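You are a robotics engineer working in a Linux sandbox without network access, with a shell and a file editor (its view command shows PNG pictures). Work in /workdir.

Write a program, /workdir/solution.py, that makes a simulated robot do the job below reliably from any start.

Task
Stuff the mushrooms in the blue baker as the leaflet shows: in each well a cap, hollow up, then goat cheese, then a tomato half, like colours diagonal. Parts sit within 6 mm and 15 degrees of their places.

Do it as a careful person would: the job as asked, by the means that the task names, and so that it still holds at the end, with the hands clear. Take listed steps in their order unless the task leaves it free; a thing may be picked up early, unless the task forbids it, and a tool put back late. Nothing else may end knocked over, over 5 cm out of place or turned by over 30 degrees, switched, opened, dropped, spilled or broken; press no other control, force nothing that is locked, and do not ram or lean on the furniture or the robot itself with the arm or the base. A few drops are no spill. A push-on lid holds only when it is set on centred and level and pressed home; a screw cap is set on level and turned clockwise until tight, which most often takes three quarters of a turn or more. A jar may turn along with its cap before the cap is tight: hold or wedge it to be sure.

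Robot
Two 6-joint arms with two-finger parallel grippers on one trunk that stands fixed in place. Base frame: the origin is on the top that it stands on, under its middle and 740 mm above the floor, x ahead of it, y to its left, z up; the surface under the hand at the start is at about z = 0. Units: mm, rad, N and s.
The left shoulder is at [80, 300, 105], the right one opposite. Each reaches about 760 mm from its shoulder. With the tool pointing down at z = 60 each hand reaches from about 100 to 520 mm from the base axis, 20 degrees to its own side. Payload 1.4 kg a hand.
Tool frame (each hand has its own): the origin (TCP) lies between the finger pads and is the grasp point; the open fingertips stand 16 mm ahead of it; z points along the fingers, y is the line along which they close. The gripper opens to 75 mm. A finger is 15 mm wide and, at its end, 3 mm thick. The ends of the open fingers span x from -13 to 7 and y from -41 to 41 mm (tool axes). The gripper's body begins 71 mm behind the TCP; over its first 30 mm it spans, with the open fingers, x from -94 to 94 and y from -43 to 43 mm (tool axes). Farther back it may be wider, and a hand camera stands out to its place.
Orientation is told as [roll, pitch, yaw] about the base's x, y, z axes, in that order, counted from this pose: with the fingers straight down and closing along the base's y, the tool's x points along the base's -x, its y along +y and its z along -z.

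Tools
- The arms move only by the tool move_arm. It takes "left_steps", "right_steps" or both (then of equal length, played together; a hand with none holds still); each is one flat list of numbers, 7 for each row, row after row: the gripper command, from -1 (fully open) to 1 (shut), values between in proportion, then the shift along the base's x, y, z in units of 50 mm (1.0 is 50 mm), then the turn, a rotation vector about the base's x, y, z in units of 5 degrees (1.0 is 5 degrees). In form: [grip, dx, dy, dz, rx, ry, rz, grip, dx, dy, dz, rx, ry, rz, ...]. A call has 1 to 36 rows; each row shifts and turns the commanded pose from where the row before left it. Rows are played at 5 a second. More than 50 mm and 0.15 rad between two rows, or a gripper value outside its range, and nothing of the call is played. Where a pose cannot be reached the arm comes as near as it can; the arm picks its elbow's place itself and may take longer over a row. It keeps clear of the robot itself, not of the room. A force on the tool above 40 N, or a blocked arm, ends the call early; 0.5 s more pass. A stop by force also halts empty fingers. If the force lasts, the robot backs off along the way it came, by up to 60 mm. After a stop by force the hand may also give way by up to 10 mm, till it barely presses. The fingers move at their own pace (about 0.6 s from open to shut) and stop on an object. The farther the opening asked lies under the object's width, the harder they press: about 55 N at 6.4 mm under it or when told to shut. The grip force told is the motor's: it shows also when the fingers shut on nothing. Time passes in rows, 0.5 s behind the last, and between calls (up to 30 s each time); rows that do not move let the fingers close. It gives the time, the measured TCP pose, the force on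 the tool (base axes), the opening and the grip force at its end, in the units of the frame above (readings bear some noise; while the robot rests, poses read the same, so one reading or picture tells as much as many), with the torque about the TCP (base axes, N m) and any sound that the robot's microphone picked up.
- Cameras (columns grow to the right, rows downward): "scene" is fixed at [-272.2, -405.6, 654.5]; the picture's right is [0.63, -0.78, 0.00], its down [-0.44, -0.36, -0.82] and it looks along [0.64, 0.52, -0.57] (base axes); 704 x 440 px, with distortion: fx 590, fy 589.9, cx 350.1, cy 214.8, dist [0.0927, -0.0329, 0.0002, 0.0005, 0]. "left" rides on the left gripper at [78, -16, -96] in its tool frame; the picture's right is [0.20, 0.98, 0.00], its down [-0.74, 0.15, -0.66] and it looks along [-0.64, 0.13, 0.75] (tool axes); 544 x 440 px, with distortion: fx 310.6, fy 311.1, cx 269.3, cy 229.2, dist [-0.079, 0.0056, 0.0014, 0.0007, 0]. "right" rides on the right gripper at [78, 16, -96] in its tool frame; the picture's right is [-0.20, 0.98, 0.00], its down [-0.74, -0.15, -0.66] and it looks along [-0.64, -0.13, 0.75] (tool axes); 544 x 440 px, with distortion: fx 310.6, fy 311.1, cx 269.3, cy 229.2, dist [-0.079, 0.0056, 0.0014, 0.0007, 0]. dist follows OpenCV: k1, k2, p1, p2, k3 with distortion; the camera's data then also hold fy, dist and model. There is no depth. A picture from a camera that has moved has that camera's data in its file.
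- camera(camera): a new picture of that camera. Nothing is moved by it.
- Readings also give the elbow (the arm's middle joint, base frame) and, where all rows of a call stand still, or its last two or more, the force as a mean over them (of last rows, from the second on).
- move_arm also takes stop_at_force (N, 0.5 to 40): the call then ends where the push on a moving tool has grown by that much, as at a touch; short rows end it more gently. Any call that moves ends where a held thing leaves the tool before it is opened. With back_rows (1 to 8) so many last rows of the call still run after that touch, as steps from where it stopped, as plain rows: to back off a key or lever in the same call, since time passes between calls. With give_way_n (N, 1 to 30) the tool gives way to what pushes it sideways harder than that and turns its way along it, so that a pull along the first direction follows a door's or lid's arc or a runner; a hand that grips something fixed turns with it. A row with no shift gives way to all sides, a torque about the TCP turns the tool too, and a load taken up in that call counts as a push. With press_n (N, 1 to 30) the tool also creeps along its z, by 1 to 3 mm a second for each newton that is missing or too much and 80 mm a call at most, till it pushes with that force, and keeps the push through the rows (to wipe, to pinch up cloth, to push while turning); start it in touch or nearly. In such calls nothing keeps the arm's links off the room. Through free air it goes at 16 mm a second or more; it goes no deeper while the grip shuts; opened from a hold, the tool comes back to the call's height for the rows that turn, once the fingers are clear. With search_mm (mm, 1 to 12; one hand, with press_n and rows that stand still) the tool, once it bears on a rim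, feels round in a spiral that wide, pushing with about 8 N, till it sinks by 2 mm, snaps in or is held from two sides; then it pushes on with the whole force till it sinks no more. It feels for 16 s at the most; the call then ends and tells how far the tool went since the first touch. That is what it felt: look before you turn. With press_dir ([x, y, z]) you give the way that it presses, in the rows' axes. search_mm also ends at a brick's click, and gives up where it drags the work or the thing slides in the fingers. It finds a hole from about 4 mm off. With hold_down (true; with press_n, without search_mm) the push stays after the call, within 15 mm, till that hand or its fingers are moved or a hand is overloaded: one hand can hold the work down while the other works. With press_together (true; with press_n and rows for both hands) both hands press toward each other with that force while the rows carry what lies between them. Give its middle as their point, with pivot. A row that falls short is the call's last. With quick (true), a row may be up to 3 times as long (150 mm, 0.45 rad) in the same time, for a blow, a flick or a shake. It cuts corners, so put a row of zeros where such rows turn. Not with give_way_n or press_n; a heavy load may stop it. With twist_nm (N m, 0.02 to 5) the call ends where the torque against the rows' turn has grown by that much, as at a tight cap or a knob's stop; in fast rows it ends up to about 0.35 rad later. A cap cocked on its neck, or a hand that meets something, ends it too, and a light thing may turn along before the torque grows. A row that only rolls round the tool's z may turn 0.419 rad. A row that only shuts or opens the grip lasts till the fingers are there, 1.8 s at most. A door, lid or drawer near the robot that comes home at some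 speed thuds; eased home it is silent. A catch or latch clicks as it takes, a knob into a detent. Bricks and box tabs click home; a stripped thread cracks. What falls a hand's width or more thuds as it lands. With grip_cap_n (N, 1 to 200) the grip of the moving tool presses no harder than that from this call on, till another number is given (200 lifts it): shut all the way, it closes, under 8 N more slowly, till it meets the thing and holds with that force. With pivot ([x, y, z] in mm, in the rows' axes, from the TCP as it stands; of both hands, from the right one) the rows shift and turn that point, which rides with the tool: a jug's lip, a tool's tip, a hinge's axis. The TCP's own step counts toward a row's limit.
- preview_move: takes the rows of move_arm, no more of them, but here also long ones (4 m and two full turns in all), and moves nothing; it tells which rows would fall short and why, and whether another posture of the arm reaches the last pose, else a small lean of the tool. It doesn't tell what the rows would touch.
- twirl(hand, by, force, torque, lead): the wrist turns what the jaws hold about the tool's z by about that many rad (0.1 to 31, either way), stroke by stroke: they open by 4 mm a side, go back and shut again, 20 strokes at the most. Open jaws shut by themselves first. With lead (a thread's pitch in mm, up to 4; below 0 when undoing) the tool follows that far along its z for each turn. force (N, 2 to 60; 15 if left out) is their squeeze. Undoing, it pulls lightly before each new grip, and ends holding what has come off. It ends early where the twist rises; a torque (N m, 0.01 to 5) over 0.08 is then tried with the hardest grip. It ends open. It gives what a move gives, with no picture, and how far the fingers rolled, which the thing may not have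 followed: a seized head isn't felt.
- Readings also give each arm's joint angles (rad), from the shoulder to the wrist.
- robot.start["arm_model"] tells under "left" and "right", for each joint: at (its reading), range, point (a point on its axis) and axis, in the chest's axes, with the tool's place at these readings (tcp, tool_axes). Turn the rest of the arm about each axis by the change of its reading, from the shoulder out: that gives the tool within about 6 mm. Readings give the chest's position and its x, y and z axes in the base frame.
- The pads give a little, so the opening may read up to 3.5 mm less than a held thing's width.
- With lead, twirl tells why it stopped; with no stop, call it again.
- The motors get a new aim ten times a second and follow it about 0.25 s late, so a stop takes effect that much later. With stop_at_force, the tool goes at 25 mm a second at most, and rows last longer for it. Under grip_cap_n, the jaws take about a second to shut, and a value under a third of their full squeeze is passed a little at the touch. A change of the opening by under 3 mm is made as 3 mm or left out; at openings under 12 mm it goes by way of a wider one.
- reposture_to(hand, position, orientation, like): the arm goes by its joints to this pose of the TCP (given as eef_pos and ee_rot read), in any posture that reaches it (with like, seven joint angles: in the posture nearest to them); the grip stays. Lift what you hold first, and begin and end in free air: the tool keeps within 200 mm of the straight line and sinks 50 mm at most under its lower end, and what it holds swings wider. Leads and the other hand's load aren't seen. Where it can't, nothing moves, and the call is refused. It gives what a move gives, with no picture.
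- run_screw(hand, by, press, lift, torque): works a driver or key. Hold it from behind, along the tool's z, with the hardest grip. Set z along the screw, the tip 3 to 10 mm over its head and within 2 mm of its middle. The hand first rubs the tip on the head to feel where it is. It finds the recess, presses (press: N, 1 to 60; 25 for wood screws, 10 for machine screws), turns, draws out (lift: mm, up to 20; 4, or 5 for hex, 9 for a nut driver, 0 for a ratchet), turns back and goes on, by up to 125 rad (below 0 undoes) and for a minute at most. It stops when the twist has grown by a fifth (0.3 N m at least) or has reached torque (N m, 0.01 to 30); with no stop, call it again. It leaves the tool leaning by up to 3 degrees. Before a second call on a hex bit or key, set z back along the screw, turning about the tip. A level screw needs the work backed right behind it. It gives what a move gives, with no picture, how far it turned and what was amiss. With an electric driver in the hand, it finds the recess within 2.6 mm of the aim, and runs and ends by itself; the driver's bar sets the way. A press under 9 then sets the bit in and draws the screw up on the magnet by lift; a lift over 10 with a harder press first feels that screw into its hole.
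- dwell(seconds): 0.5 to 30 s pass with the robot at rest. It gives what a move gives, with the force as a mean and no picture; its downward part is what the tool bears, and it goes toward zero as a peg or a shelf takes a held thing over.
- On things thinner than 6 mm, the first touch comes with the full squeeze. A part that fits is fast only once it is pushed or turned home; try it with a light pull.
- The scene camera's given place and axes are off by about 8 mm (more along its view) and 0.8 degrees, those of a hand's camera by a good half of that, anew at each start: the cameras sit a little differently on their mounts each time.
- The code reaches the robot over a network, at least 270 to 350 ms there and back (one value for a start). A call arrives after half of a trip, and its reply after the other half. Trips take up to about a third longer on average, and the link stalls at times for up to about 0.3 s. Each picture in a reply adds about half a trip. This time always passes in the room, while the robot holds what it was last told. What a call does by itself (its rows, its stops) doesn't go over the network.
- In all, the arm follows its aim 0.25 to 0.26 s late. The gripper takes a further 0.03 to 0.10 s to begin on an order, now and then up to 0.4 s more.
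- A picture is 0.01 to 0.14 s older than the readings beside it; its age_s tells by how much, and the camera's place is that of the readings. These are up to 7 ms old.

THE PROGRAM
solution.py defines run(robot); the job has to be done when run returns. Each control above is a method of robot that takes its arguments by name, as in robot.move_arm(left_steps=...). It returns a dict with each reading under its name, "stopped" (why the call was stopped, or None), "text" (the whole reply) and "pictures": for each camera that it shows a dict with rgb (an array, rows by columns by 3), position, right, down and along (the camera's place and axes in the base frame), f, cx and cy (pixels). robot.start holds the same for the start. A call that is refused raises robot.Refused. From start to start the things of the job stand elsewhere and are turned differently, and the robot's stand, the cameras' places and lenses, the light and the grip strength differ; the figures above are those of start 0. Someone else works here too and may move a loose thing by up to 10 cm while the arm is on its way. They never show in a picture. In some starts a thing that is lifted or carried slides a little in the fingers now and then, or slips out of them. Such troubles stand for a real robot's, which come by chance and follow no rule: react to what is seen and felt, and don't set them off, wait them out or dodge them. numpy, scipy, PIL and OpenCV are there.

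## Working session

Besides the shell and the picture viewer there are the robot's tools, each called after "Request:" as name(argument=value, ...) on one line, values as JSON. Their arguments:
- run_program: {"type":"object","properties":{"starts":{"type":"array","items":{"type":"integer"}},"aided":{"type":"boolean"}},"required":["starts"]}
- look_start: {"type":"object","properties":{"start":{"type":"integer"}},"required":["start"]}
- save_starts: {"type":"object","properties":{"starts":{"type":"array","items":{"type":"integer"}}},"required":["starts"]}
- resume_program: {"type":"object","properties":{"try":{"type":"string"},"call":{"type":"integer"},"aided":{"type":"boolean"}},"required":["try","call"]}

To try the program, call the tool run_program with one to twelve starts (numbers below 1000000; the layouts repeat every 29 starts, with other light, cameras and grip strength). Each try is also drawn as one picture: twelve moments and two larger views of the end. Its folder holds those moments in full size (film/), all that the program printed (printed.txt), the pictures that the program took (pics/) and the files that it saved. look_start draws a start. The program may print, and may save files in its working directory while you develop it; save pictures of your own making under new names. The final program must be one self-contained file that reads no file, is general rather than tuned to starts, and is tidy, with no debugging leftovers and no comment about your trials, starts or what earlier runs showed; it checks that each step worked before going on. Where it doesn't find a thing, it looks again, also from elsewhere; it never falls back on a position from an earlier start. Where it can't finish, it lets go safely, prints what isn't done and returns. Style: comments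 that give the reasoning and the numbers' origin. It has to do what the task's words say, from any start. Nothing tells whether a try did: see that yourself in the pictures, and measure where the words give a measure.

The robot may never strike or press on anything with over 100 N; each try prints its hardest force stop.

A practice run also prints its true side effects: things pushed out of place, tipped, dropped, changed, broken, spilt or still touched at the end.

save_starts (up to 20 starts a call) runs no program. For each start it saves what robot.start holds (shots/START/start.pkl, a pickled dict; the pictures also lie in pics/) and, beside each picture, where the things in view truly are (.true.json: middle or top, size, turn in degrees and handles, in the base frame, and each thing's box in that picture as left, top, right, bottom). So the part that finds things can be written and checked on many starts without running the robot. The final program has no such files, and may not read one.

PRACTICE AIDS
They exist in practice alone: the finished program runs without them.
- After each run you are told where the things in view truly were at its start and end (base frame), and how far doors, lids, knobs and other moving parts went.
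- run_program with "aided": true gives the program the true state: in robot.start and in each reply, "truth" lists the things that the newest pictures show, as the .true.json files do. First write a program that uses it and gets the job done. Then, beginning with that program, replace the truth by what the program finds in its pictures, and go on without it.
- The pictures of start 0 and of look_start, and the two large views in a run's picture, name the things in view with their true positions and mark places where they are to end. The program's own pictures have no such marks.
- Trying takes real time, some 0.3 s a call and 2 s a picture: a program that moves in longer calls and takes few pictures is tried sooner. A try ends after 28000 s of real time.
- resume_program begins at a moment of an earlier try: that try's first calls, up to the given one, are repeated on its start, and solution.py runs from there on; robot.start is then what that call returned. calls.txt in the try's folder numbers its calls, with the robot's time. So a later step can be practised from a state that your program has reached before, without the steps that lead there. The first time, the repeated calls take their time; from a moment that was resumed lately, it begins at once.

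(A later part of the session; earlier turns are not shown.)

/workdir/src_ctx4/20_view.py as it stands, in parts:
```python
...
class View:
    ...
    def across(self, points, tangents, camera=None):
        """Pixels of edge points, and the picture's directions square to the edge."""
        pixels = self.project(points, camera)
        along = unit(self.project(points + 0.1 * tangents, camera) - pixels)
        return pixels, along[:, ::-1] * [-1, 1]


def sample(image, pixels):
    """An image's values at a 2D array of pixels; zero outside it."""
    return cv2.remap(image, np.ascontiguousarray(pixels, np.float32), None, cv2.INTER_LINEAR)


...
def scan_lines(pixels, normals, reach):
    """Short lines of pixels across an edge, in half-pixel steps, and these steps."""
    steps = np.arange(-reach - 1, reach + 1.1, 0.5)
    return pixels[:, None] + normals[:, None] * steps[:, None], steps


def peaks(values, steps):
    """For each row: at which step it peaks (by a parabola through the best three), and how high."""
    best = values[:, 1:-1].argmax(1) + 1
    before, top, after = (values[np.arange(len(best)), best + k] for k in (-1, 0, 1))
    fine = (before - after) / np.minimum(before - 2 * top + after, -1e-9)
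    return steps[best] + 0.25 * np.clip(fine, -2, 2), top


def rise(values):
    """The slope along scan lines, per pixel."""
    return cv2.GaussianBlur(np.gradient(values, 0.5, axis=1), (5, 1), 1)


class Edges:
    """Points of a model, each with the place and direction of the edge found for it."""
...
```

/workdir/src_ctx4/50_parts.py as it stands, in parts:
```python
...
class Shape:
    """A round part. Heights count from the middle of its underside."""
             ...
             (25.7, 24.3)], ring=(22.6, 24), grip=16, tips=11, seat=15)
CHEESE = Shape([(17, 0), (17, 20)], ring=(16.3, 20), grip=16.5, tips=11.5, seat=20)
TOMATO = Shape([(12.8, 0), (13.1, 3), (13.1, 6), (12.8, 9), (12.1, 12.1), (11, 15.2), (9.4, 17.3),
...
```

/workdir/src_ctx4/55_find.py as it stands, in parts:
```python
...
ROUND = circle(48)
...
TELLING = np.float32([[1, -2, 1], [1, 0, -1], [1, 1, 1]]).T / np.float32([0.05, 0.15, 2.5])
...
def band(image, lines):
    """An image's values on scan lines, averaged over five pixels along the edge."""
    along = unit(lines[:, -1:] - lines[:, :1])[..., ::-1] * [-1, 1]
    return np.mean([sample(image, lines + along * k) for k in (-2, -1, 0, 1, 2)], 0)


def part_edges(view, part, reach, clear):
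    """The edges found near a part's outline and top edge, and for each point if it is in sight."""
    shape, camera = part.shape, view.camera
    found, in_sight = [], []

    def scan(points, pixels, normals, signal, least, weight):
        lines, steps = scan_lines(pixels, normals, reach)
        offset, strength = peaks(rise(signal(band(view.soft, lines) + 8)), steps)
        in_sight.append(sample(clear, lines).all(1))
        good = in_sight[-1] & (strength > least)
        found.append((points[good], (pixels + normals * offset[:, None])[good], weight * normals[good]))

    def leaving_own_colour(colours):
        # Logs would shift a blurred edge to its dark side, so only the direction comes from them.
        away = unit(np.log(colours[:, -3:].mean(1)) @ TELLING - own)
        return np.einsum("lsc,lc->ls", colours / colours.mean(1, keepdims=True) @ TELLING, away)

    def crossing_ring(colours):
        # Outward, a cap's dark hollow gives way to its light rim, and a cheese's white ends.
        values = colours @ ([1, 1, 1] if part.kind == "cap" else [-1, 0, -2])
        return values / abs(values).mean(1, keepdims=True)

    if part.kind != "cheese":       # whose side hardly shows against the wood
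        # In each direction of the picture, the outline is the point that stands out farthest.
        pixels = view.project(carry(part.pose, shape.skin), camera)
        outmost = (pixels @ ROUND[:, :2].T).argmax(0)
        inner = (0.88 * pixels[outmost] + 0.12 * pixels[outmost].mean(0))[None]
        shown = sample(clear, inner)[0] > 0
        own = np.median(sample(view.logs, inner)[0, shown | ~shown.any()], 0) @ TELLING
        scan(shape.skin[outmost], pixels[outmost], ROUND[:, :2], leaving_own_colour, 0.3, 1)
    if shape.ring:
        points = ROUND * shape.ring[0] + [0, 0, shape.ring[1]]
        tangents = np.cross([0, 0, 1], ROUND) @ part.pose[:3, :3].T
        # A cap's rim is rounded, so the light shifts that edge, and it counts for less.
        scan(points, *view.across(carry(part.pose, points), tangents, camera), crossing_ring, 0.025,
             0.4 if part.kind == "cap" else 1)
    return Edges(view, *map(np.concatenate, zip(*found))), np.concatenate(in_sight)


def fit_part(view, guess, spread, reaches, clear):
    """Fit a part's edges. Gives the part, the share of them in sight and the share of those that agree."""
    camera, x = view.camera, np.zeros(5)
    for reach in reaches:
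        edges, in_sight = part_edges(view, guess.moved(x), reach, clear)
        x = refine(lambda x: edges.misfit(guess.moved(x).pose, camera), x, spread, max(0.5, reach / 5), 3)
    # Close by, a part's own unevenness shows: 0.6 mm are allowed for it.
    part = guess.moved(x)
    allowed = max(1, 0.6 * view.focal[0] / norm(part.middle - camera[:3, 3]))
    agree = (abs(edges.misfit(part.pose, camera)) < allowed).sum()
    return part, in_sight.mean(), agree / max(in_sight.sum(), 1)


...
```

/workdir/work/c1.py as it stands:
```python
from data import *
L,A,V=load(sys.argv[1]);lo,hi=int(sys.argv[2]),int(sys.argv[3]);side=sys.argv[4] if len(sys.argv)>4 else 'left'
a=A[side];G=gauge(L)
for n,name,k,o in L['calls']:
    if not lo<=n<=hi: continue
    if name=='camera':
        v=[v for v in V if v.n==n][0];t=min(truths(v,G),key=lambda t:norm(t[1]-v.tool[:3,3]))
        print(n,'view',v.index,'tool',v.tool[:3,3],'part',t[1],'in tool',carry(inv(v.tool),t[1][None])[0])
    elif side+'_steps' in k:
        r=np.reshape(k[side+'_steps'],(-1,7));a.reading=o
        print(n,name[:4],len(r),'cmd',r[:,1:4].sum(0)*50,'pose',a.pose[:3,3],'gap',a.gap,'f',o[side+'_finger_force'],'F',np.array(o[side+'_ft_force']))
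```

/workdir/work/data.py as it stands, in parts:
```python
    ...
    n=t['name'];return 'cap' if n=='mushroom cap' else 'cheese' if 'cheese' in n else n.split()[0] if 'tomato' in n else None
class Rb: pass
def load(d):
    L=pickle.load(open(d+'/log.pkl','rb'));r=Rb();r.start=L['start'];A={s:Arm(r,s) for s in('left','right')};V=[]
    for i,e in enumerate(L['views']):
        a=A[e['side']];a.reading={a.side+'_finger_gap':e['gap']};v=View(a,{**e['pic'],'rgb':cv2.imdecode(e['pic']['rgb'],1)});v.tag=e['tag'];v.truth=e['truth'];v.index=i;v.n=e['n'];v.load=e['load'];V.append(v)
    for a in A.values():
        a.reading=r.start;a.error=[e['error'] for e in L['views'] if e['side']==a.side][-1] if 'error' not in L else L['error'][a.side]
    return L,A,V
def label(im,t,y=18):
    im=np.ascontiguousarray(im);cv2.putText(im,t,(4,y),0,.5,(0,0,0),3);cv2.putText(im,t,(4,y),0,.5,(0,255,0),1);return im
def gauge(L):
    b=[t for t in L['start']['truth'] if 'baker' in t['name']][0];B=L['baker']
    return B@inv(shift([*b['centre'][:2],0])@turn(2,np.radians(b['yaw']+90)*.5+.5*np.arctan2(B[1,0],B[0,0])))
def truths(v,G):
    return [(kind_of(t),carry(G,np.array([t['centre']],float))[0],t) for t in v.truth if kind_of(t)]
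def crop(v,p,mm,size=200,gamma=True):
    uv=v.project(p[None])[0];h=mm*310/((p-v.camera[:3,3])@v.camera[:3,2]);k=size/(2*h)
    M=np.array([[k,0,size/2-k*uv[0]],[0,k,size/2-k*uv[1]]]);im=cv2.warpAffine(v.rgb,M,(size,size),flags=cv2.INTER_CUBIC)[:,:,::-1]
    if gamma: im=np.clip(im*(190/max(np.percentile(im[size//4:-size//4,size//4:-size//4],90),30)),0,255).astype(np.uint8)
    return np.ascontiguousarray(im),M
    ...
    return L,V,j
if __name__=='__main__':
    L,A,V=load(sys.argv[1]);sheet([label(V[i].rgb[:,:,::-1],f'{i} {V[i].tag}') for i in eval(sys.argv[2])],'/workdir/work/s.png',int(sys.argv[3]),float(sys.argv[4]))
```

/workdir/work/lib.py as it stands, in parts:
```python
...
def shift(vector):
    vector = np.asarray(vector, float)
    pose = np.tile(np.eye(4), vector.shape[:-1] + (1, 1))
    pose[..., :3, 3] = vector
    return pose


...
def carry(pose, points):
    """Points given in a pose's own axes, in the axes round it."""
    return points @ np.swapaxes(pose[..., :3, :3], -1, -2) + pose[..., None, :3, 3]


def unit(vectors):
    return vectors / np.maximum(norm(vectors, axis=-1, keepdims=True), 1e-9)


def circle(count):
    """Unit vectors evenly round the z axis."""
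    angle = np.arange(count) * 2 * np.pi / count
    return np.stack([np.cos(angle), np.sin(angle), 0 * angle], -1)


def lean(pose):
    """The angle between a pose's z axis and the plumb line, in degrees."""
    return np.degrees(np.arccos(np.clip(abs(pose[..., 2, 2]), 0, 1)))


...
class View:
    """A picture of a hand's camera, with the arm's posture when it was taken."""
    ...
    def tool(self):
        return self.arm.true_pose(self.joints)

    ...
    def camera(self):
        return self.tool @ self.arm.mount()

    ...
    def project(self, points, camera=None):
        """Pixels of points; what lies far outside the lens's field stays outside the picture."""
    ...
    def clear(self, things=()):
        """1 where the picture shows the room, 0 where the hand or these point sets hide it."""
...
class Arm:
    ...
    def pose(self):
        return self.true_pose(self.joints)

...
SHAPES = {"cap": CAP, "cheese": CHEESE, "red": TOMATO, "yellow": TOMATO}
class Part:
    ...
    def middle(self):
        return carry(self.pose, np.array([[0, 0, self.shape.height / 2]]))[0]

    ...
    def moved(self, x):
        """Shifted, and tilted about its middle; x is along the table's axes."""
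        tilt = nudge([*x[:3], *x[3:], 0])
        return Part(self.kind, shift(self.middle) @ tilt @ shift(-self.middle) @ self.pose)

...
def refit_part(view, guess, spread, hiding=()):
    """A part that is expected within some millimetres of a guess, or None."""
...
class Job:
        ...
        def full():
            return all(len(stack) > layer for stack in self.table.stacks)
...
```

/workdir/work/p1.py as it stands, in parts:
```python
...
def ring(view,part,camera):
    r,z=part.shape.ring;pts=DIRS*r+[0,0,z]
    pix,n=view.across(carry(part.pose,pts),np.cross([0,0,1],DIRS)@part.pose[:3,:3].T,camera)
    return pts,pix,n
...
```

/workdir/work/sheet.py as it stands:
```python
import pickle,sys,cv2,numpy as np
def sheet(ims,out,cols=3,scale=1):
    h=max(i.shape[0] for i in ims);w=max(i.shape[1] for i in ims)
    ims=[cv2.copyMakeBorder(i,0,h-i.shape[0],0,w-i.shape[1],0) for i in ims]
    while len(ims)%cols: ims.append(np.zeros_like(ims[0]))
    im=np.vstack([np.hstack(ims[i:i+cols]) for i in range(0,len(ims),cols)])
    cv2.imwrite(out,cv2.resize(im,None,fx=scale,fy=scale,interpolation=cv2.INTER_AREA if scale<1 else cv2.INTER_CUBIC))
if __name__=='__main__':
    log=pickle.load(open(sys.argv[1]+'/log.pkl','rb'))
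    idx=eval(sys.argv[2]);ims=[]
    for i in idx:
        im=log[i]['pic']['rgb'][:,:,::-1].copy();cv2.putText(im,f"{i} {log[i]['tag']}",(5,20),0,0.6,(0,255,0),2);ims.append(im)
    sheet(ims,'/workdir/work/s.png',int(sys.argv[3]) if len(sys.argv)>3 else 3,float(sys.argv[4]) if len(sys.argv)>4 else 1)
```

View /workdir/work/s.png

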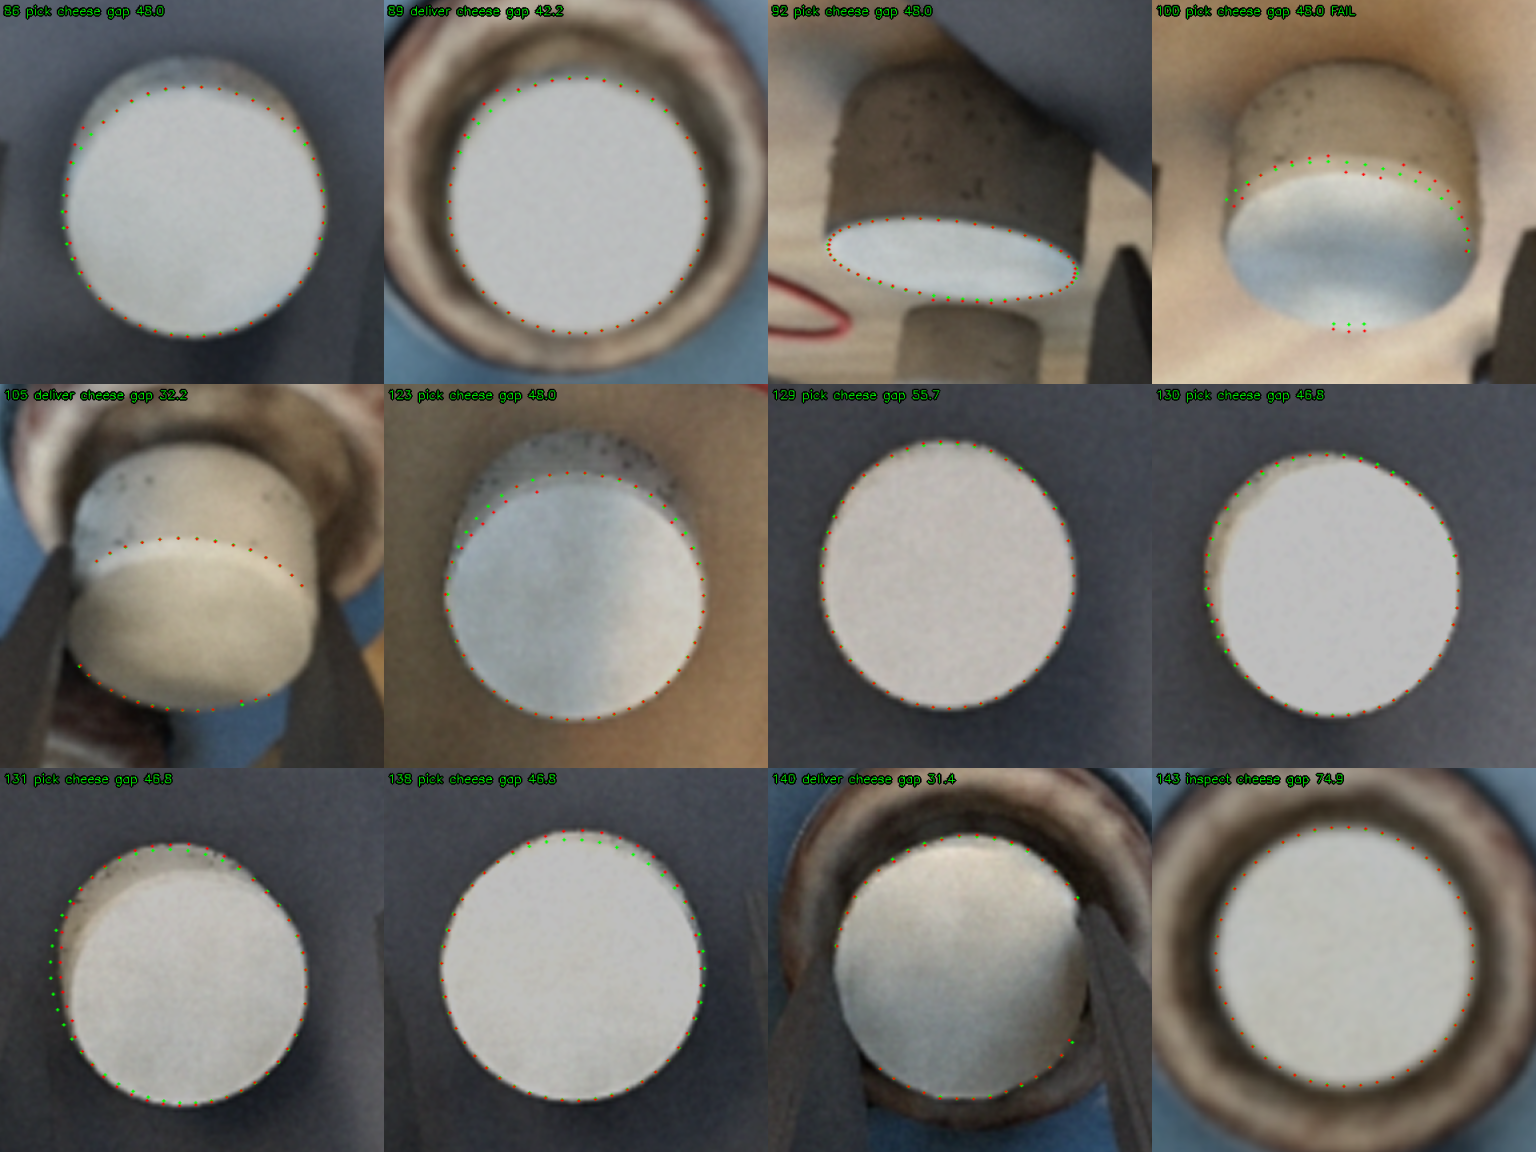

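```bash
cd /workdir/work
cat > e1.py <<'EOF'
"""refit from a disturbed true pose; level parts only (tilted: magnitude check from logged guess)"""
from data import *
import lib,os
from multiprocessing import Pool
cv2.setNumThreads(1)
RUNS=[d for d in sorted(glob.glob('../runs/01[0138]_*')+glob.glob('../runs/019_*')+glob.glob('../runs/0[2-9]*')) if os.path.exists(d+'/log.pkl')]
def cases(d,kinds):
    L,A,V=load(d)
    if 'baker' not in L or not L['start'].get('truth'): return
    G=gauge(L);seen=[]
    for v,e in zip(V,L['views']):
        if v.tag in('survey','search'): continue
        T=truths(v,G)
        for k,c,t in T:
            if k not in kinds or t['tilt']>4: continue
            if any(norm(c2[:2]-c[:2])<15 and c2[2]>c[2]+3 for _,c2,_ in T): continue
            dist=norm(c-v.camera[:3,3]);uv=v.project(c[None])[0]
            if dist>300 or not(150<uv[0]<400 and 50<uv[1]<230): continue
            held=v.load is not None and norm(c-v.tool[:3,3])<30
            if v.load is not None and not held: continue
            key=np.r_[c,v.camera[:3,3]]
            if any(norm(key-s)<6 for s in seen): continue
            seen.append(key)
            yield v,Part(k,shift(c-[0,0,SHAPES[k].height/2])),held,[Part(k2,shift(c2-[0,0,SHAPES[k2].height/2])) for k2,c2,_ in T if norm(c2-c)>1]
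def one(a):
    d,kinds=a;rng=np.random.default_rng(0);R=[]
    for v,P,held,others in cases(d,kinds):
        for rep in range(2):
            g=P.moved(rng.normal(size=5)*([1,1,1,.04,.04] if held else [2.5,2.5,2,.06,.06]))
            p=lib.refit_part(v,g,[4,4,4,.15,.15] if held else lib.PART_SPREAD,**({'held':True} if held and 'held' in lib.refit_part.__code__.co_varnames else {}))
            s=unit(P.middle-v.camera[:3,3]);dist=norm(P.middle-v.camera[:3,3])
            e=np.full(3,np.nan) if p is None else p.middle-P.middle
            R.append((d[8:],v.index,P.kind,held,dist,np.degrees(np.arccos(-s[2])),e@s,norm(e-s*(e@s)),np.nan if p is None else lean(p.pose),v.gap,P.pose[2,3],g.pose,None if p is None else p.pose))
    return R
def report(R):
    for kinds in(['cap'],['cheese'],['red','yellow']):
        for held,lo,hi in((0,0,150),(0,150,200),(0,200,300),(1,0,200)):
            r=np.array([x[6:9] for x in R if x[2] in kinds and x[3]==held and lo<x[4]<hi])
            if not len(r): continue
            ok=r[np.isfinite(r[:,0])];q=lambda a,p:np.percentile(a,p).round(1)
            print(kinds[0],'held' if held else f'{lo}-{hi}','n',len(r),'fail',len(r)-len(ok),'sight',q(ok[:,0],[2,16,50,84,98]),'across',q(ok[:,1],[50,98]),'lean',q(ok[:,2],[50,90,98,100]))
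if __name__=='__main__':
    kinds=sys.argv[1].split(',');R=sum(Pool(2).map(one,[(d,kinds) for d in RUNS],1),[]);pickle.dump(R,open('e1.pkl','wb'));report(R)
EOF
export OMP_NUM_THREADS=1 OPENBLAS_NUM_THREADS=1; time python3 e1.py cap,cheese,red,yellow
```

```text
cap 0-150 n 22 fail 0 sight [-1.9 -0.8  0.9  2.3  3.6] across [1.9 4. ] lean [1.1 2.1 3.5 4.3]
cap 150-200 n 106 fail 3 sight [-2.6 -1.6  0.1  2.2  4.6] across [1.5 4.8] lean [ 1.4  4.3  6.4 18.6]
cap 200-300 n 80 fail 0 sight [-1.7 -0.7  0.8  2.3  5. ] across [1.5 5.4] lean [ 2.   4.   5.8 14.5]
cap held n 90 fail 0 sight [-1.   0.7  1.6  3.2  4.9] across [1.7 3.5] lean [2.  5.  6.  6.9]
cheese 0-150 n 16 fail 4 sight [-5.9 -5.4 -0.9  4.6  6. ] across [2.1 6.8] lean [10.3 24.9 25.2 25.3]
cheese 150-200 n 138 fail 2 sight [-6.5 -3.7 -1.5  1.6  4. ] across [1.6 5.7] lean [ 2.6  6.3 14.6 17.6]
cheese 200-300 n 74 fail 4 sight [-6.6 -4.5 -0.6  2.   5. ] across [1.8 6.7] lean [ 2.3  9.1 13.5 14.9]
cheese held n 38 fail 0 sight [-5.9 -2.6 -1.6 -0.1  1.2] across [1.5 2.9] lean [ 1.2  9.5 19.2 21.4]
red 0-150 n 14 fail 0 sight [-6.2 -1.1  0.4  1.8  3.2] across [1.2 2.2] lean [3.5 6.3 8.6 9.4]
red 150-200 n 158 fail 0 sight [-4.2 -2.2 -0.3  2.1  4.4] across [1.9 6.6] lean [ 2.4  5.1  7.9 11.2]
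red 200-300 n 106 fail 2 sight [-3.7 -1.3  1.7  4.8  6.9] across [1.3 4.3] lean [3.1 6.8 8.1 9.2]
red held n 56 fail 0 sight [-1.1 -0.3  0.7  1.7  2.3] across [1.1 3.3] lean [1.8 5.2 8.5 9. ]
real	0m21.054s
user	0m26.075s
sys	0m4.156s
```

```bash
cd /workdir && python3 - <<'EOF'
def sub(f,a,b,n=1):
    s=open(f).read(); assert a in s,(f,a); open(f,'w').write(s.replace(a,b,n))
s=open('src/20_view.py').read()
a=s.index('def peaks'); b=s.index('def rise')
s=s[:a]+'''def peaks(values, steps, enough=np.inf):
    """For each row: at which step it peaks (by a parabola through three values), and how high.

    Of peaks that are high `enough`, the one nearest to the middle is taken.
    """
    before, top, after = values[:, :-2], values[:, 1:-1], values[:, 2:]
    merit = np.minimum(top, enough) * (1 - 0.5 * abs(steps[1:-1]) / steps[-1])
    best = np.arange(len(top)), (merit * (top >= before) * (top >= after)).argmax(1)
    fine = (before - after) / np.minimum(before - 2 * top + after, -1e-9)
    return steps[1:-1][best[1]] + 0.25 * np.clip(fine[best], -2, 2), top[best]


'''+s[b:]
open('src/20_view.py','w').write(s)
sub('src/50_parts.py',"CHEESE = Shape([(17, 0), (17, 20)], ring=(16.3, 20), grip=16.5, tips=11.5, seat=20)",
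"CHEESE = Shape([(15.8, 0), (17, 1.2), (17, 18.8), (15.8, 20)], ring=(16.3, 19.5),\n               grip=16.5, tips=11.5, seat=20)")
s=open('src/55_find.py').read()
a=s.index('def part_edges'); b=s.index('def fit_part')
s=s[:a]+'''def part_edges(view, part, reach, clear):
    """The edges found near a part's outline and top edge, and for each point if it is in sight."""
    shape, camera = part.shape, view.camera
    found, in_sight = [], []

    def scan(points, pixels, normals, slope, least, weight):
        lines, steps = scan_lines(pixels, normals, reach)
        colours = band(view.soft, lines) + 8
        offset, strength = peaks(slope(colours), steps, ENOUGH * least)
        in_sight.append(sample(clear, lines).all(1))
        good = in_sight[-1] & (strength > least)
        found.append((points[good], (pixels + normals * offset[:, None])[good], weight * normals[good]))

    def leaving_own_colour(colours):
        # Logs would shift a blurred edge to its dark side, so only the direction comes from them.
        away = unit(np.log(colours[:, -3:].mean(1)) @ TELLING - own)
        return rise(np.einsum("lsc,lc->ls", colours / colours.mean(1, keepdims=True) @ TELLING, away))

    def any_change(colours):
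        # A cheese is white, grey or brown, as the light falls on it.
        return norm(rise(colours / colours.mean(1, keepdims=True) @ CH), axis=2)

    def brightening(colours):
        return rise(colours.sum(2) / colours.sum(2).mean(1, keepdims=True))

    # In each direction of the picture, the outline is the point that stands out farthest.
    pixels = view.project(carry(part.pose, shape.skin), camera)
    outmost = (pixels @ ROUND[:, :2].T).argmax(0)
    outline = shape.skin[outmost], pixels[outmost], ROUND[:, :2]
    if part.kind == "cheese":
        scan(*outline, any_change, CL, 1)
    else:
        inner = (0.88 * pixels[outmost] + 0.12 * pixels[outmost].mean(0))[None]
        shown = sample(clear, inner)[0] > 0
        own = np.median(sample(view.logs, inner)[0, shown | ~shown.any()], 0) @ TELLING
        scan(*outline, leaving_own_colour, 0.3, 1)
    if shape.ring:
        points, outward = ROUND * shape.ring[0] + [0, 0, shape.ring[1]], ROUND @ part.pose[:3, :3].T
        placed, tangents = carry(part.pose, points), np.cross(part.pose[:3, 2], outward)
        # These edges are rounded, so the light shifts them, and they count for less.
        if part.kind == "cap":      # its dark hollow gives way to its light rim
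            scan(points, *view.across(placed, tangents, camera), brightening, 0.025, 0.4)
        else:                       # where the side shows under the top
            near = (unit(camera[:3, 3] - placed) * outward).sum(1) > 0.1
            if near.any():
                scan(points[near], *view.across(placed[near], tangents[near], camera), any_change, CL, CW)
    return Edges(view, *map(np.concatenate, zip(*found))), np.concatenate(in_sight)


ENOUGH, CL, CW = 3, 0.1, 0.5
CH = np.float32([[1, 0, -1], [1, 1, 1]]).T / np.float32([0.2, 1.0])


'''+s[b:]
open('src/55_find.py','w').write(s)
EOF
python3 work/build.py; cd work; cat > e2.py <<'EOF'
from e1 import *
def cfg(c):
    exec(c,lib.__dict__)
    return sum([one((d,sys.argv[1].split(','))) for d in RUNS],[])
if __name__=='__main__':
    with Pool(2,maxtasksperchild=1) as p:
        for c,R in zip(sys.argv[2:],p.map(cfg,sys.argv[2:],1)): print('##',c);report(R)
    pickle.dump(R,open('e1.pkl','wb'))
EOF
export OMP_NUM_THREADS=1 OPENBLAS_NUM_THREADS=1; python3 e2.py cheese "ENOUGH=3" "ENOUGH=100" "ENOUGH=6" "CL=0.05;ENOUGH=6"
```

```text
Still running in the background as job /tmp/bash_jobs.1000/f6f5fa4d8d90 (pid 5011).
```

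```bash
cat /tmp/bash_jobs.1000/f6f5fa4d8d90/std*; top -bn1 | head -12
```

```text
top - 12:55:46 up  5:16,  0 users,  load average: 0.03, 0.89, 0.78
Tasks: 85 total, 1 running, 84 sleep, 0 d-sleep, 0 stopped, 0 zombie
%Cpu(s):  0.0 us,  0.0 sy,  0.0 ni, 97.6 id,  0.0 wa,  0.0 hi,  0.0 si,  2.4 st 
MiB Mem :   3984.7 total,   3760.8 free,    319.6 used,     56.6 buff/cache     
MiB Swap:      0.0 total,      0.0 free,      0.0 used.   3665.2 avail Mem 

  PID USER      PR  NI    VIRT    RES    SHR S  %CPU  %MEM     TIME+ COMMAND
    1 root      10 -10   65888  13608   9888 S   0.0   0.3   0:54.01 process_a+
    2 root      20   0       0      0      0 S   0.0   0.0   0:00.00 kthreadd
    3 root      20   0       0      0      0 S   0.0   0.0   0:00.00 pool_work+
    4 root       0 -20       0      0      0 I   0.0   0.0   0:00.00 kworker/R+
    5 root       0 -20       0      0      0 I   0.0   0.0   0:00.00 kworker/R+
```

```bash
kill -- -$(cat /tmp/bash_jobs.1000/f6f5fa4d8d90/pid); cd /workdir/work && python3 - <<'EOF'
s=open('data.py').read()
s=s.replace('''class Rb: pass
''','''class Rb: pass
import functools
@functools.lru_cache(26)
def _images(v):
    rgb=cv2.imdecode(v.png,1);soft=cv2.GaussianBlur(rgb.astype(np.float32),(0,0),.8);return rgb,soft,np.log(soft+8)
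class LV(View):
    def __init__(s,a,p):
        View.__init__(s,a,{**p,'rgb':np.zeros((3,3,3),np.uint8)});s.png=p['rgb']
        for k in('rgb','soft','logs'): del s.__dict__[k]
    def __getattr__(s,k):
        if k in('rgb','soft','logs'): return _images(s)[('rgb','soft','logs').index(k)]
        raise AttributeError(k)
''').replace("v=View(a,{**e['pic'],'rgb':cv2.imdecode(e['pic']['rgb'],1)})","v=LV(a,e['pic'])")
open('data.py','w').write(s)
EOF
export OMP_NUM_THREADS=1 OPENBLAS_NUM_THREADS=1; time timeout 300 python3 e2.py cheese "ENOUGH=3" "ENOUGH=100" "ENOUGH=6" "CL=0.05;ENOUGH=6"
```

```text
## ENOUGH=3
cheese 0-150 n 16 fail 2 sight [-1.7  0.9  3.5  7.4  7.7] across [1.9 4.8] lean [3.2 5.2 5.3 5.3]
cheese 150-200 n 138 fail 1 sight [-1.5  0.7  3.1  5.6  8.1] across [1.6 6.1] lean [ 1.4  5.9 11.3 14. ]
cheese 200-300 n 74 fail 2 sight [-7.1  0.9  3.9  8.1 11.5] across [1.7 6.8] lean [ 3.7  7.9  9.2 11.6]
cheese held n 38 fail 0 sight [-5.7  0.5  3.8  4.4  4.9] across [2.1 3.4] lean [2.4 5.5 6.  6.2]
## ENOUGH=100
cheese 0-150 n 16 fail 2 sight [-1.8  0.9  3.5  7.4  7.7] across [1.9 4.8] lean [3.2 5.2 5.5 5.5]
cheese 150-200 n 138 fail 1 sight [-1.5  0.7  3.1  5.6  8.1] across [1.5 6.1] lean [ 1.3  5.7 11.5 14. ]
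cheese 200-300 n 74 fail 2 sight [-6.5  1.   3.9  8.  10.7] across [1.7 6.9] lean [ 3.6  7.8 11.6 18.8]
cheese held n 38 fail 0 sight [-5.8  0.5  3.7  4.4  4.9] across [2.1 3.6] lean [2.4 5.5 6.1 6.2]
## ENOUGH=6
cheese 0-150 n 16 fail 2 sight [-1.8  0.9  3.5  7.4  7.7] across [1.9 4.8] lean [3.2 5.2 5.5 5.5]
cheese 150-200 n 138 fail 1 sight [-1.5  0.7  3.1  5.6  8.1] across [1.6 6.1] lean [ 1.4  5.9 11.2 14. ]
cheese 200-300 n 74 fail 2 sight [-6.2  1.   3.9  8.  10.7] across [1.7 6.9] lean [ 3.6  7.9 11.6 18.8]
cheese held n 38 fail 0 sight [-5.8  0.5  3.7  4.4  4.9] across [2.1 3.6] lean [2.4 5.5 6.  6.2]
## CL=0.05;ENOUGH=6
cheese 0-150 n 16 fail 2 sight [-1.7  0.9  3.5  7.4  7.7] across [1.9 4.8] lean [3.2 5.2 5.5 5.5]
cheese 150-200 n 138 fail 1 sight [-1.3  0.7  3.1  5.6  8.1] across [1.6 6.1] lean [ 1.5  5.9 11.8 14.4]
cheese 200-300 n 74 fail 2 sight [-7.1  0.9  3.9  7.9 10. ] across [1.6 6.8] lean [ 3.8  8.   9.6 11.6]
cheese held n 38 fail 0 sight [-3.4  0.8  3.8  4.4  4.9] across [2.1 3.6] lean [2.3 5.6 6.1 6.2]
real	0m22.840s
user	0m36.934s
sys	0m1.374s
```

```bash
cd /workdir/work && cat > e3.py <<'EOF'
from data import *
R=pickle.load(open('e1.pkl','rb'));sel=eval('lambda x:'+sys.argv[1]);R=[x for x in R if sel(x)];seen=set();ims=[];cache={}
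for x in R:
    if (x[0],x[1]) in seen or len(ims)>=int(sys.argv[2]): continue
    seen.add((x[0],x[1]))
    if x[0] not in cache: cache[x[0]]=load('../runs/'+x[0])
    v=cache[x[0]][2][x[1]];P=Part(x[2],x[11] if x[12] is None else x[12]);im,M=crop(v,P.middle,P.shape.radius*1.5,380)
    to=lambda q:np.int32((q@M[:,:2].T+M[:,2])*16)
    ed,sight=part_edges(v,P,2,v.clear())
    for a,b in zip(to(v.project(carry(P.pose,ed.points))),to(ed.pixels)):
        cv2.circle(im,tuple(a),24,(0,255,0),-1,16,4);cv2.circle(im,tuple(b),20,(0,0,255),-1,16,4)
    ims.append(label(im,f'{x[0]} {x[1]} d{x[4]:.0f} s{x[6]:.1f} a{x[7]:.1f} l{x[8]:.0f}'))
print(len(R));sheet(ims,'/workdir/work/s.png',4,1)
EOF
export OMP_NUM_THREADS=1 OPENBLAS_NUM_THREADS=1
S='SHAPES["cheese"]=Shape([(R-c,0),(R,c),(R,20-c),(R-c,20)],(R-c*.7,20-c*.3),16.5,11.5,20)'
timeout 300 python3 e2.py cheese "R=17;c=2;$S" "R=16.7;c=1.5;$S" "R=16.5;c=.6;$S" "R=16.7;c=1.2;$S" ; python3 e3.py "not(abs(x[6])<4.5 and x[8]<7)" 12
```

```text
## R=17;c=2;SHAPES["cheese"]=Shape([(R-c,0),(R,c),(R,20-c),(R-c,20)],(R-c*.7,20-c*.3),16.5,11.5,20)
cheese 0-150 n 16 fail 2 sight [-4.2 -1.6  1.2  5.1  6.9] across [1.8 4.8] lean [5.3 7.2 7.3 7.3]
cheese 150-200 n 138 fail 1 sight [-4.8 -1.8  1.5  4.3  7.4] across [1.6 6.2] lean [ 2.6  7.2 13.2 15.1]
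cheese 200-300 n 74 fail 3 sight [-6.2 -0.9  2.3  5.9 11.2] across [1.7 6.7] lean [ 4.7  9.1 11.9 12.6]
cheese held n 38 fail 0 sight [-2.5 -0.5  1.3  2.   2.5] across [2.1 3.4] lean [4.1 7.2 7.8 8. ]
## R=16.7;c=1.5;SHAPES["cheese"]=Shape([(R-c,0),(R,c),(R,20-c),(R-c,20)],(R-c*.7,20-c*.3),16.5,11.5,20)
cheese 0-150 n 16 fail 2 sight [-5.2 -2.   0.1  4.4  5.1] across [1.9 4.7] lean [4.5 6.6 6.7 6.7]
cheese 150-200 n 138 fail 1 sight [-4.8 -2.9 -0.4  2.2  4.8] across [1.5 5.9] lean [ 2.2  6.5 11.2 13.1]
cheese 200-300 n 74 fail 2 sight [-7.  -2.6  0.4  4.   7.1] across [1.5 6.7] lean [ 4.2  7.7  9.5 10.4]
cheese held n 38 fail 0 sight [-3.3 -0.4  1.1  1.7  2.3] across [2.  3.3] lean [3.5 6.8 7.4 7.5]
## R=16.5;c=.6;SHAPES["cheese"]=Shape([(R-c,0),(R,c),(R,20-c),(R-c,20)],(R-c*.7,20-c*.3),16.5,11.5,20)
cheese 0-150 n 16 fail 2 sight [-4.2 -0.   1.1  4.5  5.6] across [2.  4.6] lean [2.8 5.2 5.6 5.6]
cheese 150-200 n 138 fail 1 sight [-4.5 -2.1 -0.   2.6  4.7] across [1.6 5.8] lean [ 1.4  5.8 11.2 15.8]
cheese 200-300 n 74 fail 2 sight [-7.  -2.6  0.7  4.2  6.5] across [1.6 6.8] lean [3.4 6.5 8.7 9. ]
cheese held n 38 fail 0 sight [-2.3 -0.8  2.8  3.5  4.6] across [1.9 3.4] lean [2.5 6.1 6.5 7. ]
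## R=16.7;c=1.2;SHAPES["cheese"]=Shape([(R-c,0),(R,c),(R,20-c),(R-c,20)],(R-c*.7,20-c*.3),16.5,11.5,20)
cheese 0-150 n 16 fail 2 sight [-4.3 -0.9  0.8  5.2  5.4] across [1.9 4.7] lean [3.8 6.  6.2 6.2]
cheese 150-200 n 138 fail 1 sight [-3.9 -1.8  0.3  2.9  5.1] across [1.6 5.9] lean [ 1.8  6.  10.7 13.2]
cheese 200-300 n 74 fail 2 sight [-7.5 -2.   0.7  4.8  7.9] across [1.5 6.7] lean [ 3.9  7.6  9.1 10.1]
cheese held n 38 fail 0 sight [-2.5 -0.3  2.   2.6  3.2] across [2.  3.3] lean [3.  6.4 7.  7.1]
50
```

View /workdir/work/s.png

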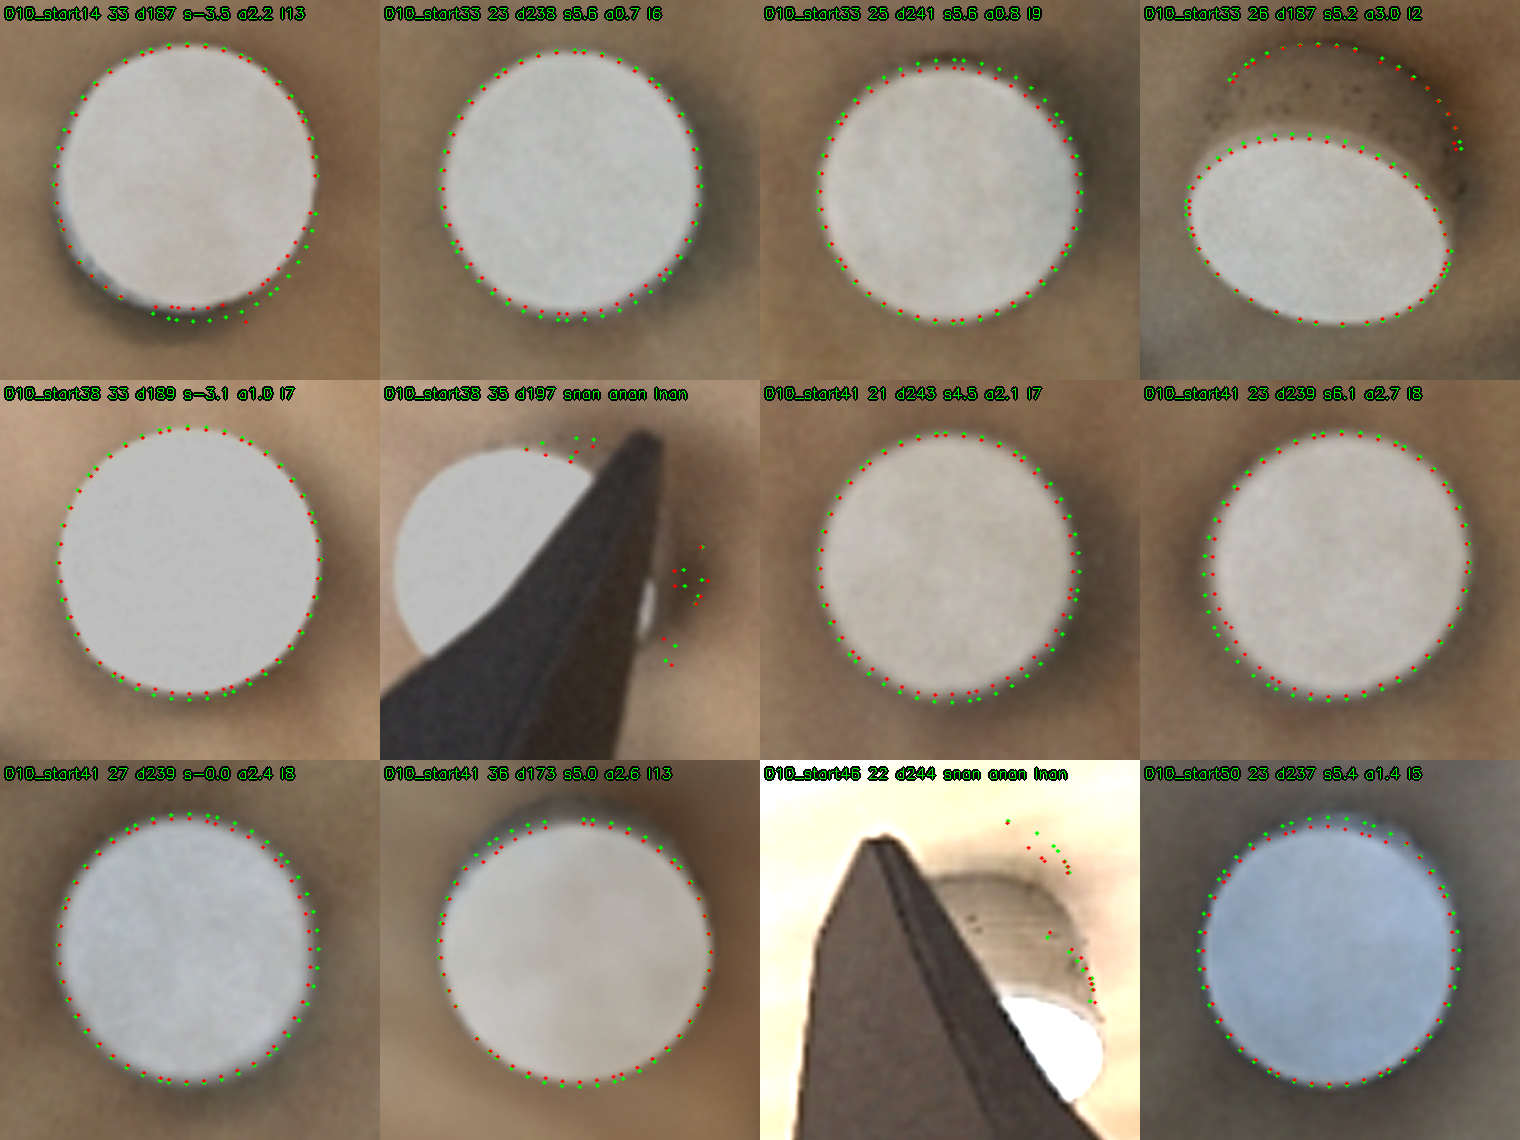

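```bash
cd /workdir/work && cat > c2.py <<'EOF'
from data import *
for d in sys.argv[1:]:
  L,A,V=load(d);G=gauge(L);last=None;s=''
  for v,e in zip(V,L['views']):
    f=e.get('fits',[])
    if v.tag=='pick' and f and norm(f[0][1][:3,3]-v.tool[:3,3])<38:
        T=[t for t in truths(v,G) if t[0]==f[0][0]]
        t=min(T,key=lambda t:norm(t[1]-v.tool[:3,3]));print(s);s=f'{v.index} {t[0]} ';last=None
    elif v.load:
        T=[t for t in truths(v,G) if t[0]==v.load[0]]
        if not T: continue
        t=min(T,key=lambda t:norm(t[1]-v.tool[:3,3]))
        if last is None: s+='held est '+str(Part(*v.load).middle[[0,2]].round().astype(int).tolist())+' gap %.0f true '%v.gap
        p=carry(inv(v.tool),t[1][None])[0]
        if last is None or norm(p-last)>2.2: s+=f'{p[[0,2]].round().astype(int).tolist()}t{t[2]["tilt"]}'+' ';last=p
  print(s)
EOF
python3 c2.py ../runs/018_start3 ../runs/018_start26
```

```text
23 cap held est [1, 16] gap 57 true [2, 16]t0 
29 cap held est [2, 15] gap 57 true [3, 14]t1 
35 cap held est [3, 18] gap 56 true [2, 19]t1 
41 cap held est [2, 16] gap 57 true [1, 16]t3 [3, 17]t1 [1, 18]t1 [4, 17]t22 [1, 18]t1 
58 cap held est [2, 17] gap 58 true [6, 18]t1 
63 cap held est [3, 15] gap 53 true [5, 16]t2 [6, 14]t27 [4, 16]t3 [6, 15]t3 
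74 cap held est [3, 15] gap 54 true [4, 16]t1 
86 cheese held est [-1, 23] gap 31 true [-2, 25]t1 
92 cheese held est [10, 23] gap 31 true [15, 19]t0 
100 cheese held est [4, 19] gap 32 true [5, 18]t1 [7, 19]t2 [4, 18]t3 [7, 19]t49 [4, 19]t2 [6, 19]t38 
124 cheese held est [2, 18] gap 32 true [4, 16]t4 
131 cheese 
135 cheese 
138 cheese held est [-1, 20] gap 31 true [-3, 25]t1 
146 yellow held est [2, 8] gap 25 true [5, 8]t0 [2, 9]t4 
156 red held est [1, 8] gap 26 true [6, 8]t1 [3, 7]t1 
164 yellow held est [1, 10] gap 26 true [4, 8]t2 [2, 7]t1 [5, 7]t33 [2, 8]t4 [4, 7]t26 [3, 7]t3 [1, 10]t2 [-2, 11]t3 [0, 12]t30 [-2, 11]t5 
198 red held est [2, 14] gap 26 true [0, 13]t2 
215 red held est [2, 12] gap 25 true [4, 9]t13 [7, 9]t34 [6, 10]t8 [5, 10]t3 
236 red held est [0, 12] gap 26 true [11, 3]t36 

25 cap held est [0, 14] gap 57 true [0, 15]t0 
31 cap held est [3, 14] gap 56 true [1, 15]t1 
38 cap held est [1, 16] gap 52 true [1, 18]t2 
46 cap held est [1, 15] gap 56 true [4, 17]t1 [1, 15]t33 [2, 17]t5 [1, 12]t32 [3, 17]t3 [3, 14]t25 [2, 17]t3 [2, 14]t25 [2, 17]t3 [2, 15]t25 [1, 17]t3 [3, 15]t26 [2, 16]t3 [2, 14]t33 [2, 16]t3 [3, 16]t3 [1, 15]t32 [2, 17]t3 [3, 14]t25 [1, 16]t3 [2, 14]t32 [1, 17]t4 [1, 14]t32 [2, 17]t5 [3, 15]t32 [1, 15]t3 [0, 12]t33 [3, 17]t5 [2, 15]t32 
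```

```bash
cd /workdir/work && cat > c3.py <<'EOF'
import pickle,sys
for d in sys.argv[1:]:
    C=pickle.load(open(d+'/log.pkl','rb'))['calls'];s=''
    for i,(n,name,k,o) in enumerate(C):
        if 'grip_cap_n' in k:
            side='left' if 'left_steps' in k else 'right'
            s+=f"| {n}: "+' '.join(f"{o[side+'_finger_gap']}/{o[side+'_finger_force']}" for _,_,_,o in (C[i],C[i+2]) if side+'_finger_gap' in o)
    print(d[-12:],s)
EOF
python3 c3.py ../runs/018_start3 ../runs/018_start26; python3 c1.py ../runs/018_start3 188 194 | cut -c1-120;  python3 c1.py ../runs/018_start3 207 221 | cut -c1-120
```

```text
s/018_start3 | 59: 57.1/1.6 57.1/1.0| 88: 57.1/1.2 57.1/1.0| 115: 56.4/1.4 56.4/1.8| 143: 57.1/0.8 57.1/1.4| 210: 57.6/1.1 57.6/0.9| 231: 52.8/6.2 53.0/5.8| 281: 54.0/5.9 54.2/5.8| 331: 31.2/5.5 31.2/5.4| 365: 31.2/5.6 31.2/5.5| 402: 32.2/1.5 32.2/1.5| 490: 31.7/5.0 31.7/6.0| 525: 0.0/43.9 47.5/0.0| 542: 12.7/0.3 47.8/0.1| 557: 31.7/4.6 31.7/4.5| 592: 24.7/4.5 24.7/4.4| 634: 26.2/1.3 26.2/1.3| 671: 25.9/1.5 25.9/1.3| 784: 25.9/1.9 25.9/1.1| 846: 25.2/3.4 25.2/3.5| 916: 26.6/4.4 26.4/3.4
/018_start26 | 58: 57.3/1.1 57.3/1.8| 80: 56.5/1.9 56.5/1.8| 111: 56.9/0.7 56.9/0.6| 144: 56.5/2.7 56.5/2.3
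188 view 52 tool [364.5  28.3  43.1] part [361.7  25.3  26. ] in tool [ 1.5  0.5 17.5]
189 move 4 cmd [ 5.1  5.4 49.4] pose [368.2  33.1  85.9] gap 57.1 f 1.6 F [ 2.3 -2.5  0.1]
190 move 6 cmd [-33.6  95.9 117.1] pose [335.9 131.6 203.7] gap 57.1 f 1.6 F [4.3 0.5 2.7]
191 view 53 tool [334.7 131.2 203.2] part [334.5 120.2 190. ] in tool [ 3.1  0.3 16.9]
193 move 33 cmd [  34.  -107.1 -125.8] pose [341.2  93.9 111.1] gap 40.1 f 0.1 F [-1.7  1.4 -0.8]
207 view 58 tool [326.1  85.1  49.9] part [326.6  86.2  34. ] in tool [ 8.3 -0.7 13.6]
208 move 1 cmd [-0.8 -1.1  0.5] pose [324.4  86.   48.4] gap 73.2 f 0.1 F [-1.6  0.7 -0.4]
209 move 1 cmd [ 0.4 -2.2  1.6] pose [324.5  83.9  49.5] gap 73.2 f 0.1 F [-0.7  1.3 -1.2]
210 move 10 cmd [0. 0. 0.] pose [324.5  82.5  49.9] gap 57.6 f 1.1 F [-1.   0.2 -0.1]
211 move 3 cmd [ 0.1 -0.2 15. ] pose [323.9  82.7  62.2] gap 57.6 f 1.1 F [ 0.6  1.7 -3.3]
212 move 4 cmd [-24.4 -11.   29. ] pose [299.7  72.5  89.4] gap 57.6 f 0.9 F [-0.6  1.5 -2.7]
213 move 8 cmd [ 67.5 -44.6 -17.8] pose [365.5  27.5  77.8] gap 57.6 f 1.0 F [-3.7  2.3 -1.9]
214 view 59 tool [365.6  27.4  77.7] part [360.7  27.3  59. ] in tool [ 5.7 -1.  18.4]
215 move 5 cmd [  1.   -0.2 -32.8] pose [368.   25.5  49.5] gap 57.6 f 1.3 F [ 5.7 -4.4  0.8]
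216 move 1 cmd [-1.2  1.5 -3. ] pose [364.4  26.5  42.4] gap 57.6 f 1.2 F [-4.6  3.8 -1.4]
217 move 1 cmd [2.4 0.5 2.6] pose [366.7  27.2  43.9] gap 57.6 f 1.0 F [-1.5  1.9 -0.9]
218 view 60 tool [366.8  27.   43.9] part [361.7  27.3  25. ] in tool [ 6.  -0.7 18.6]
219 move 4 cmd [-1.1  4.6 49.8] pose [365.9  31.6  89.8] gap 57.6 f 0.9 F [-0.9  1.2 -2.8]
220 move 16 cmd [-126.   117.5  166.6] pose [314.7  98.5 211.1] gap 45.4 f 0.1 F [ 0.5  2.  -2.7]
```

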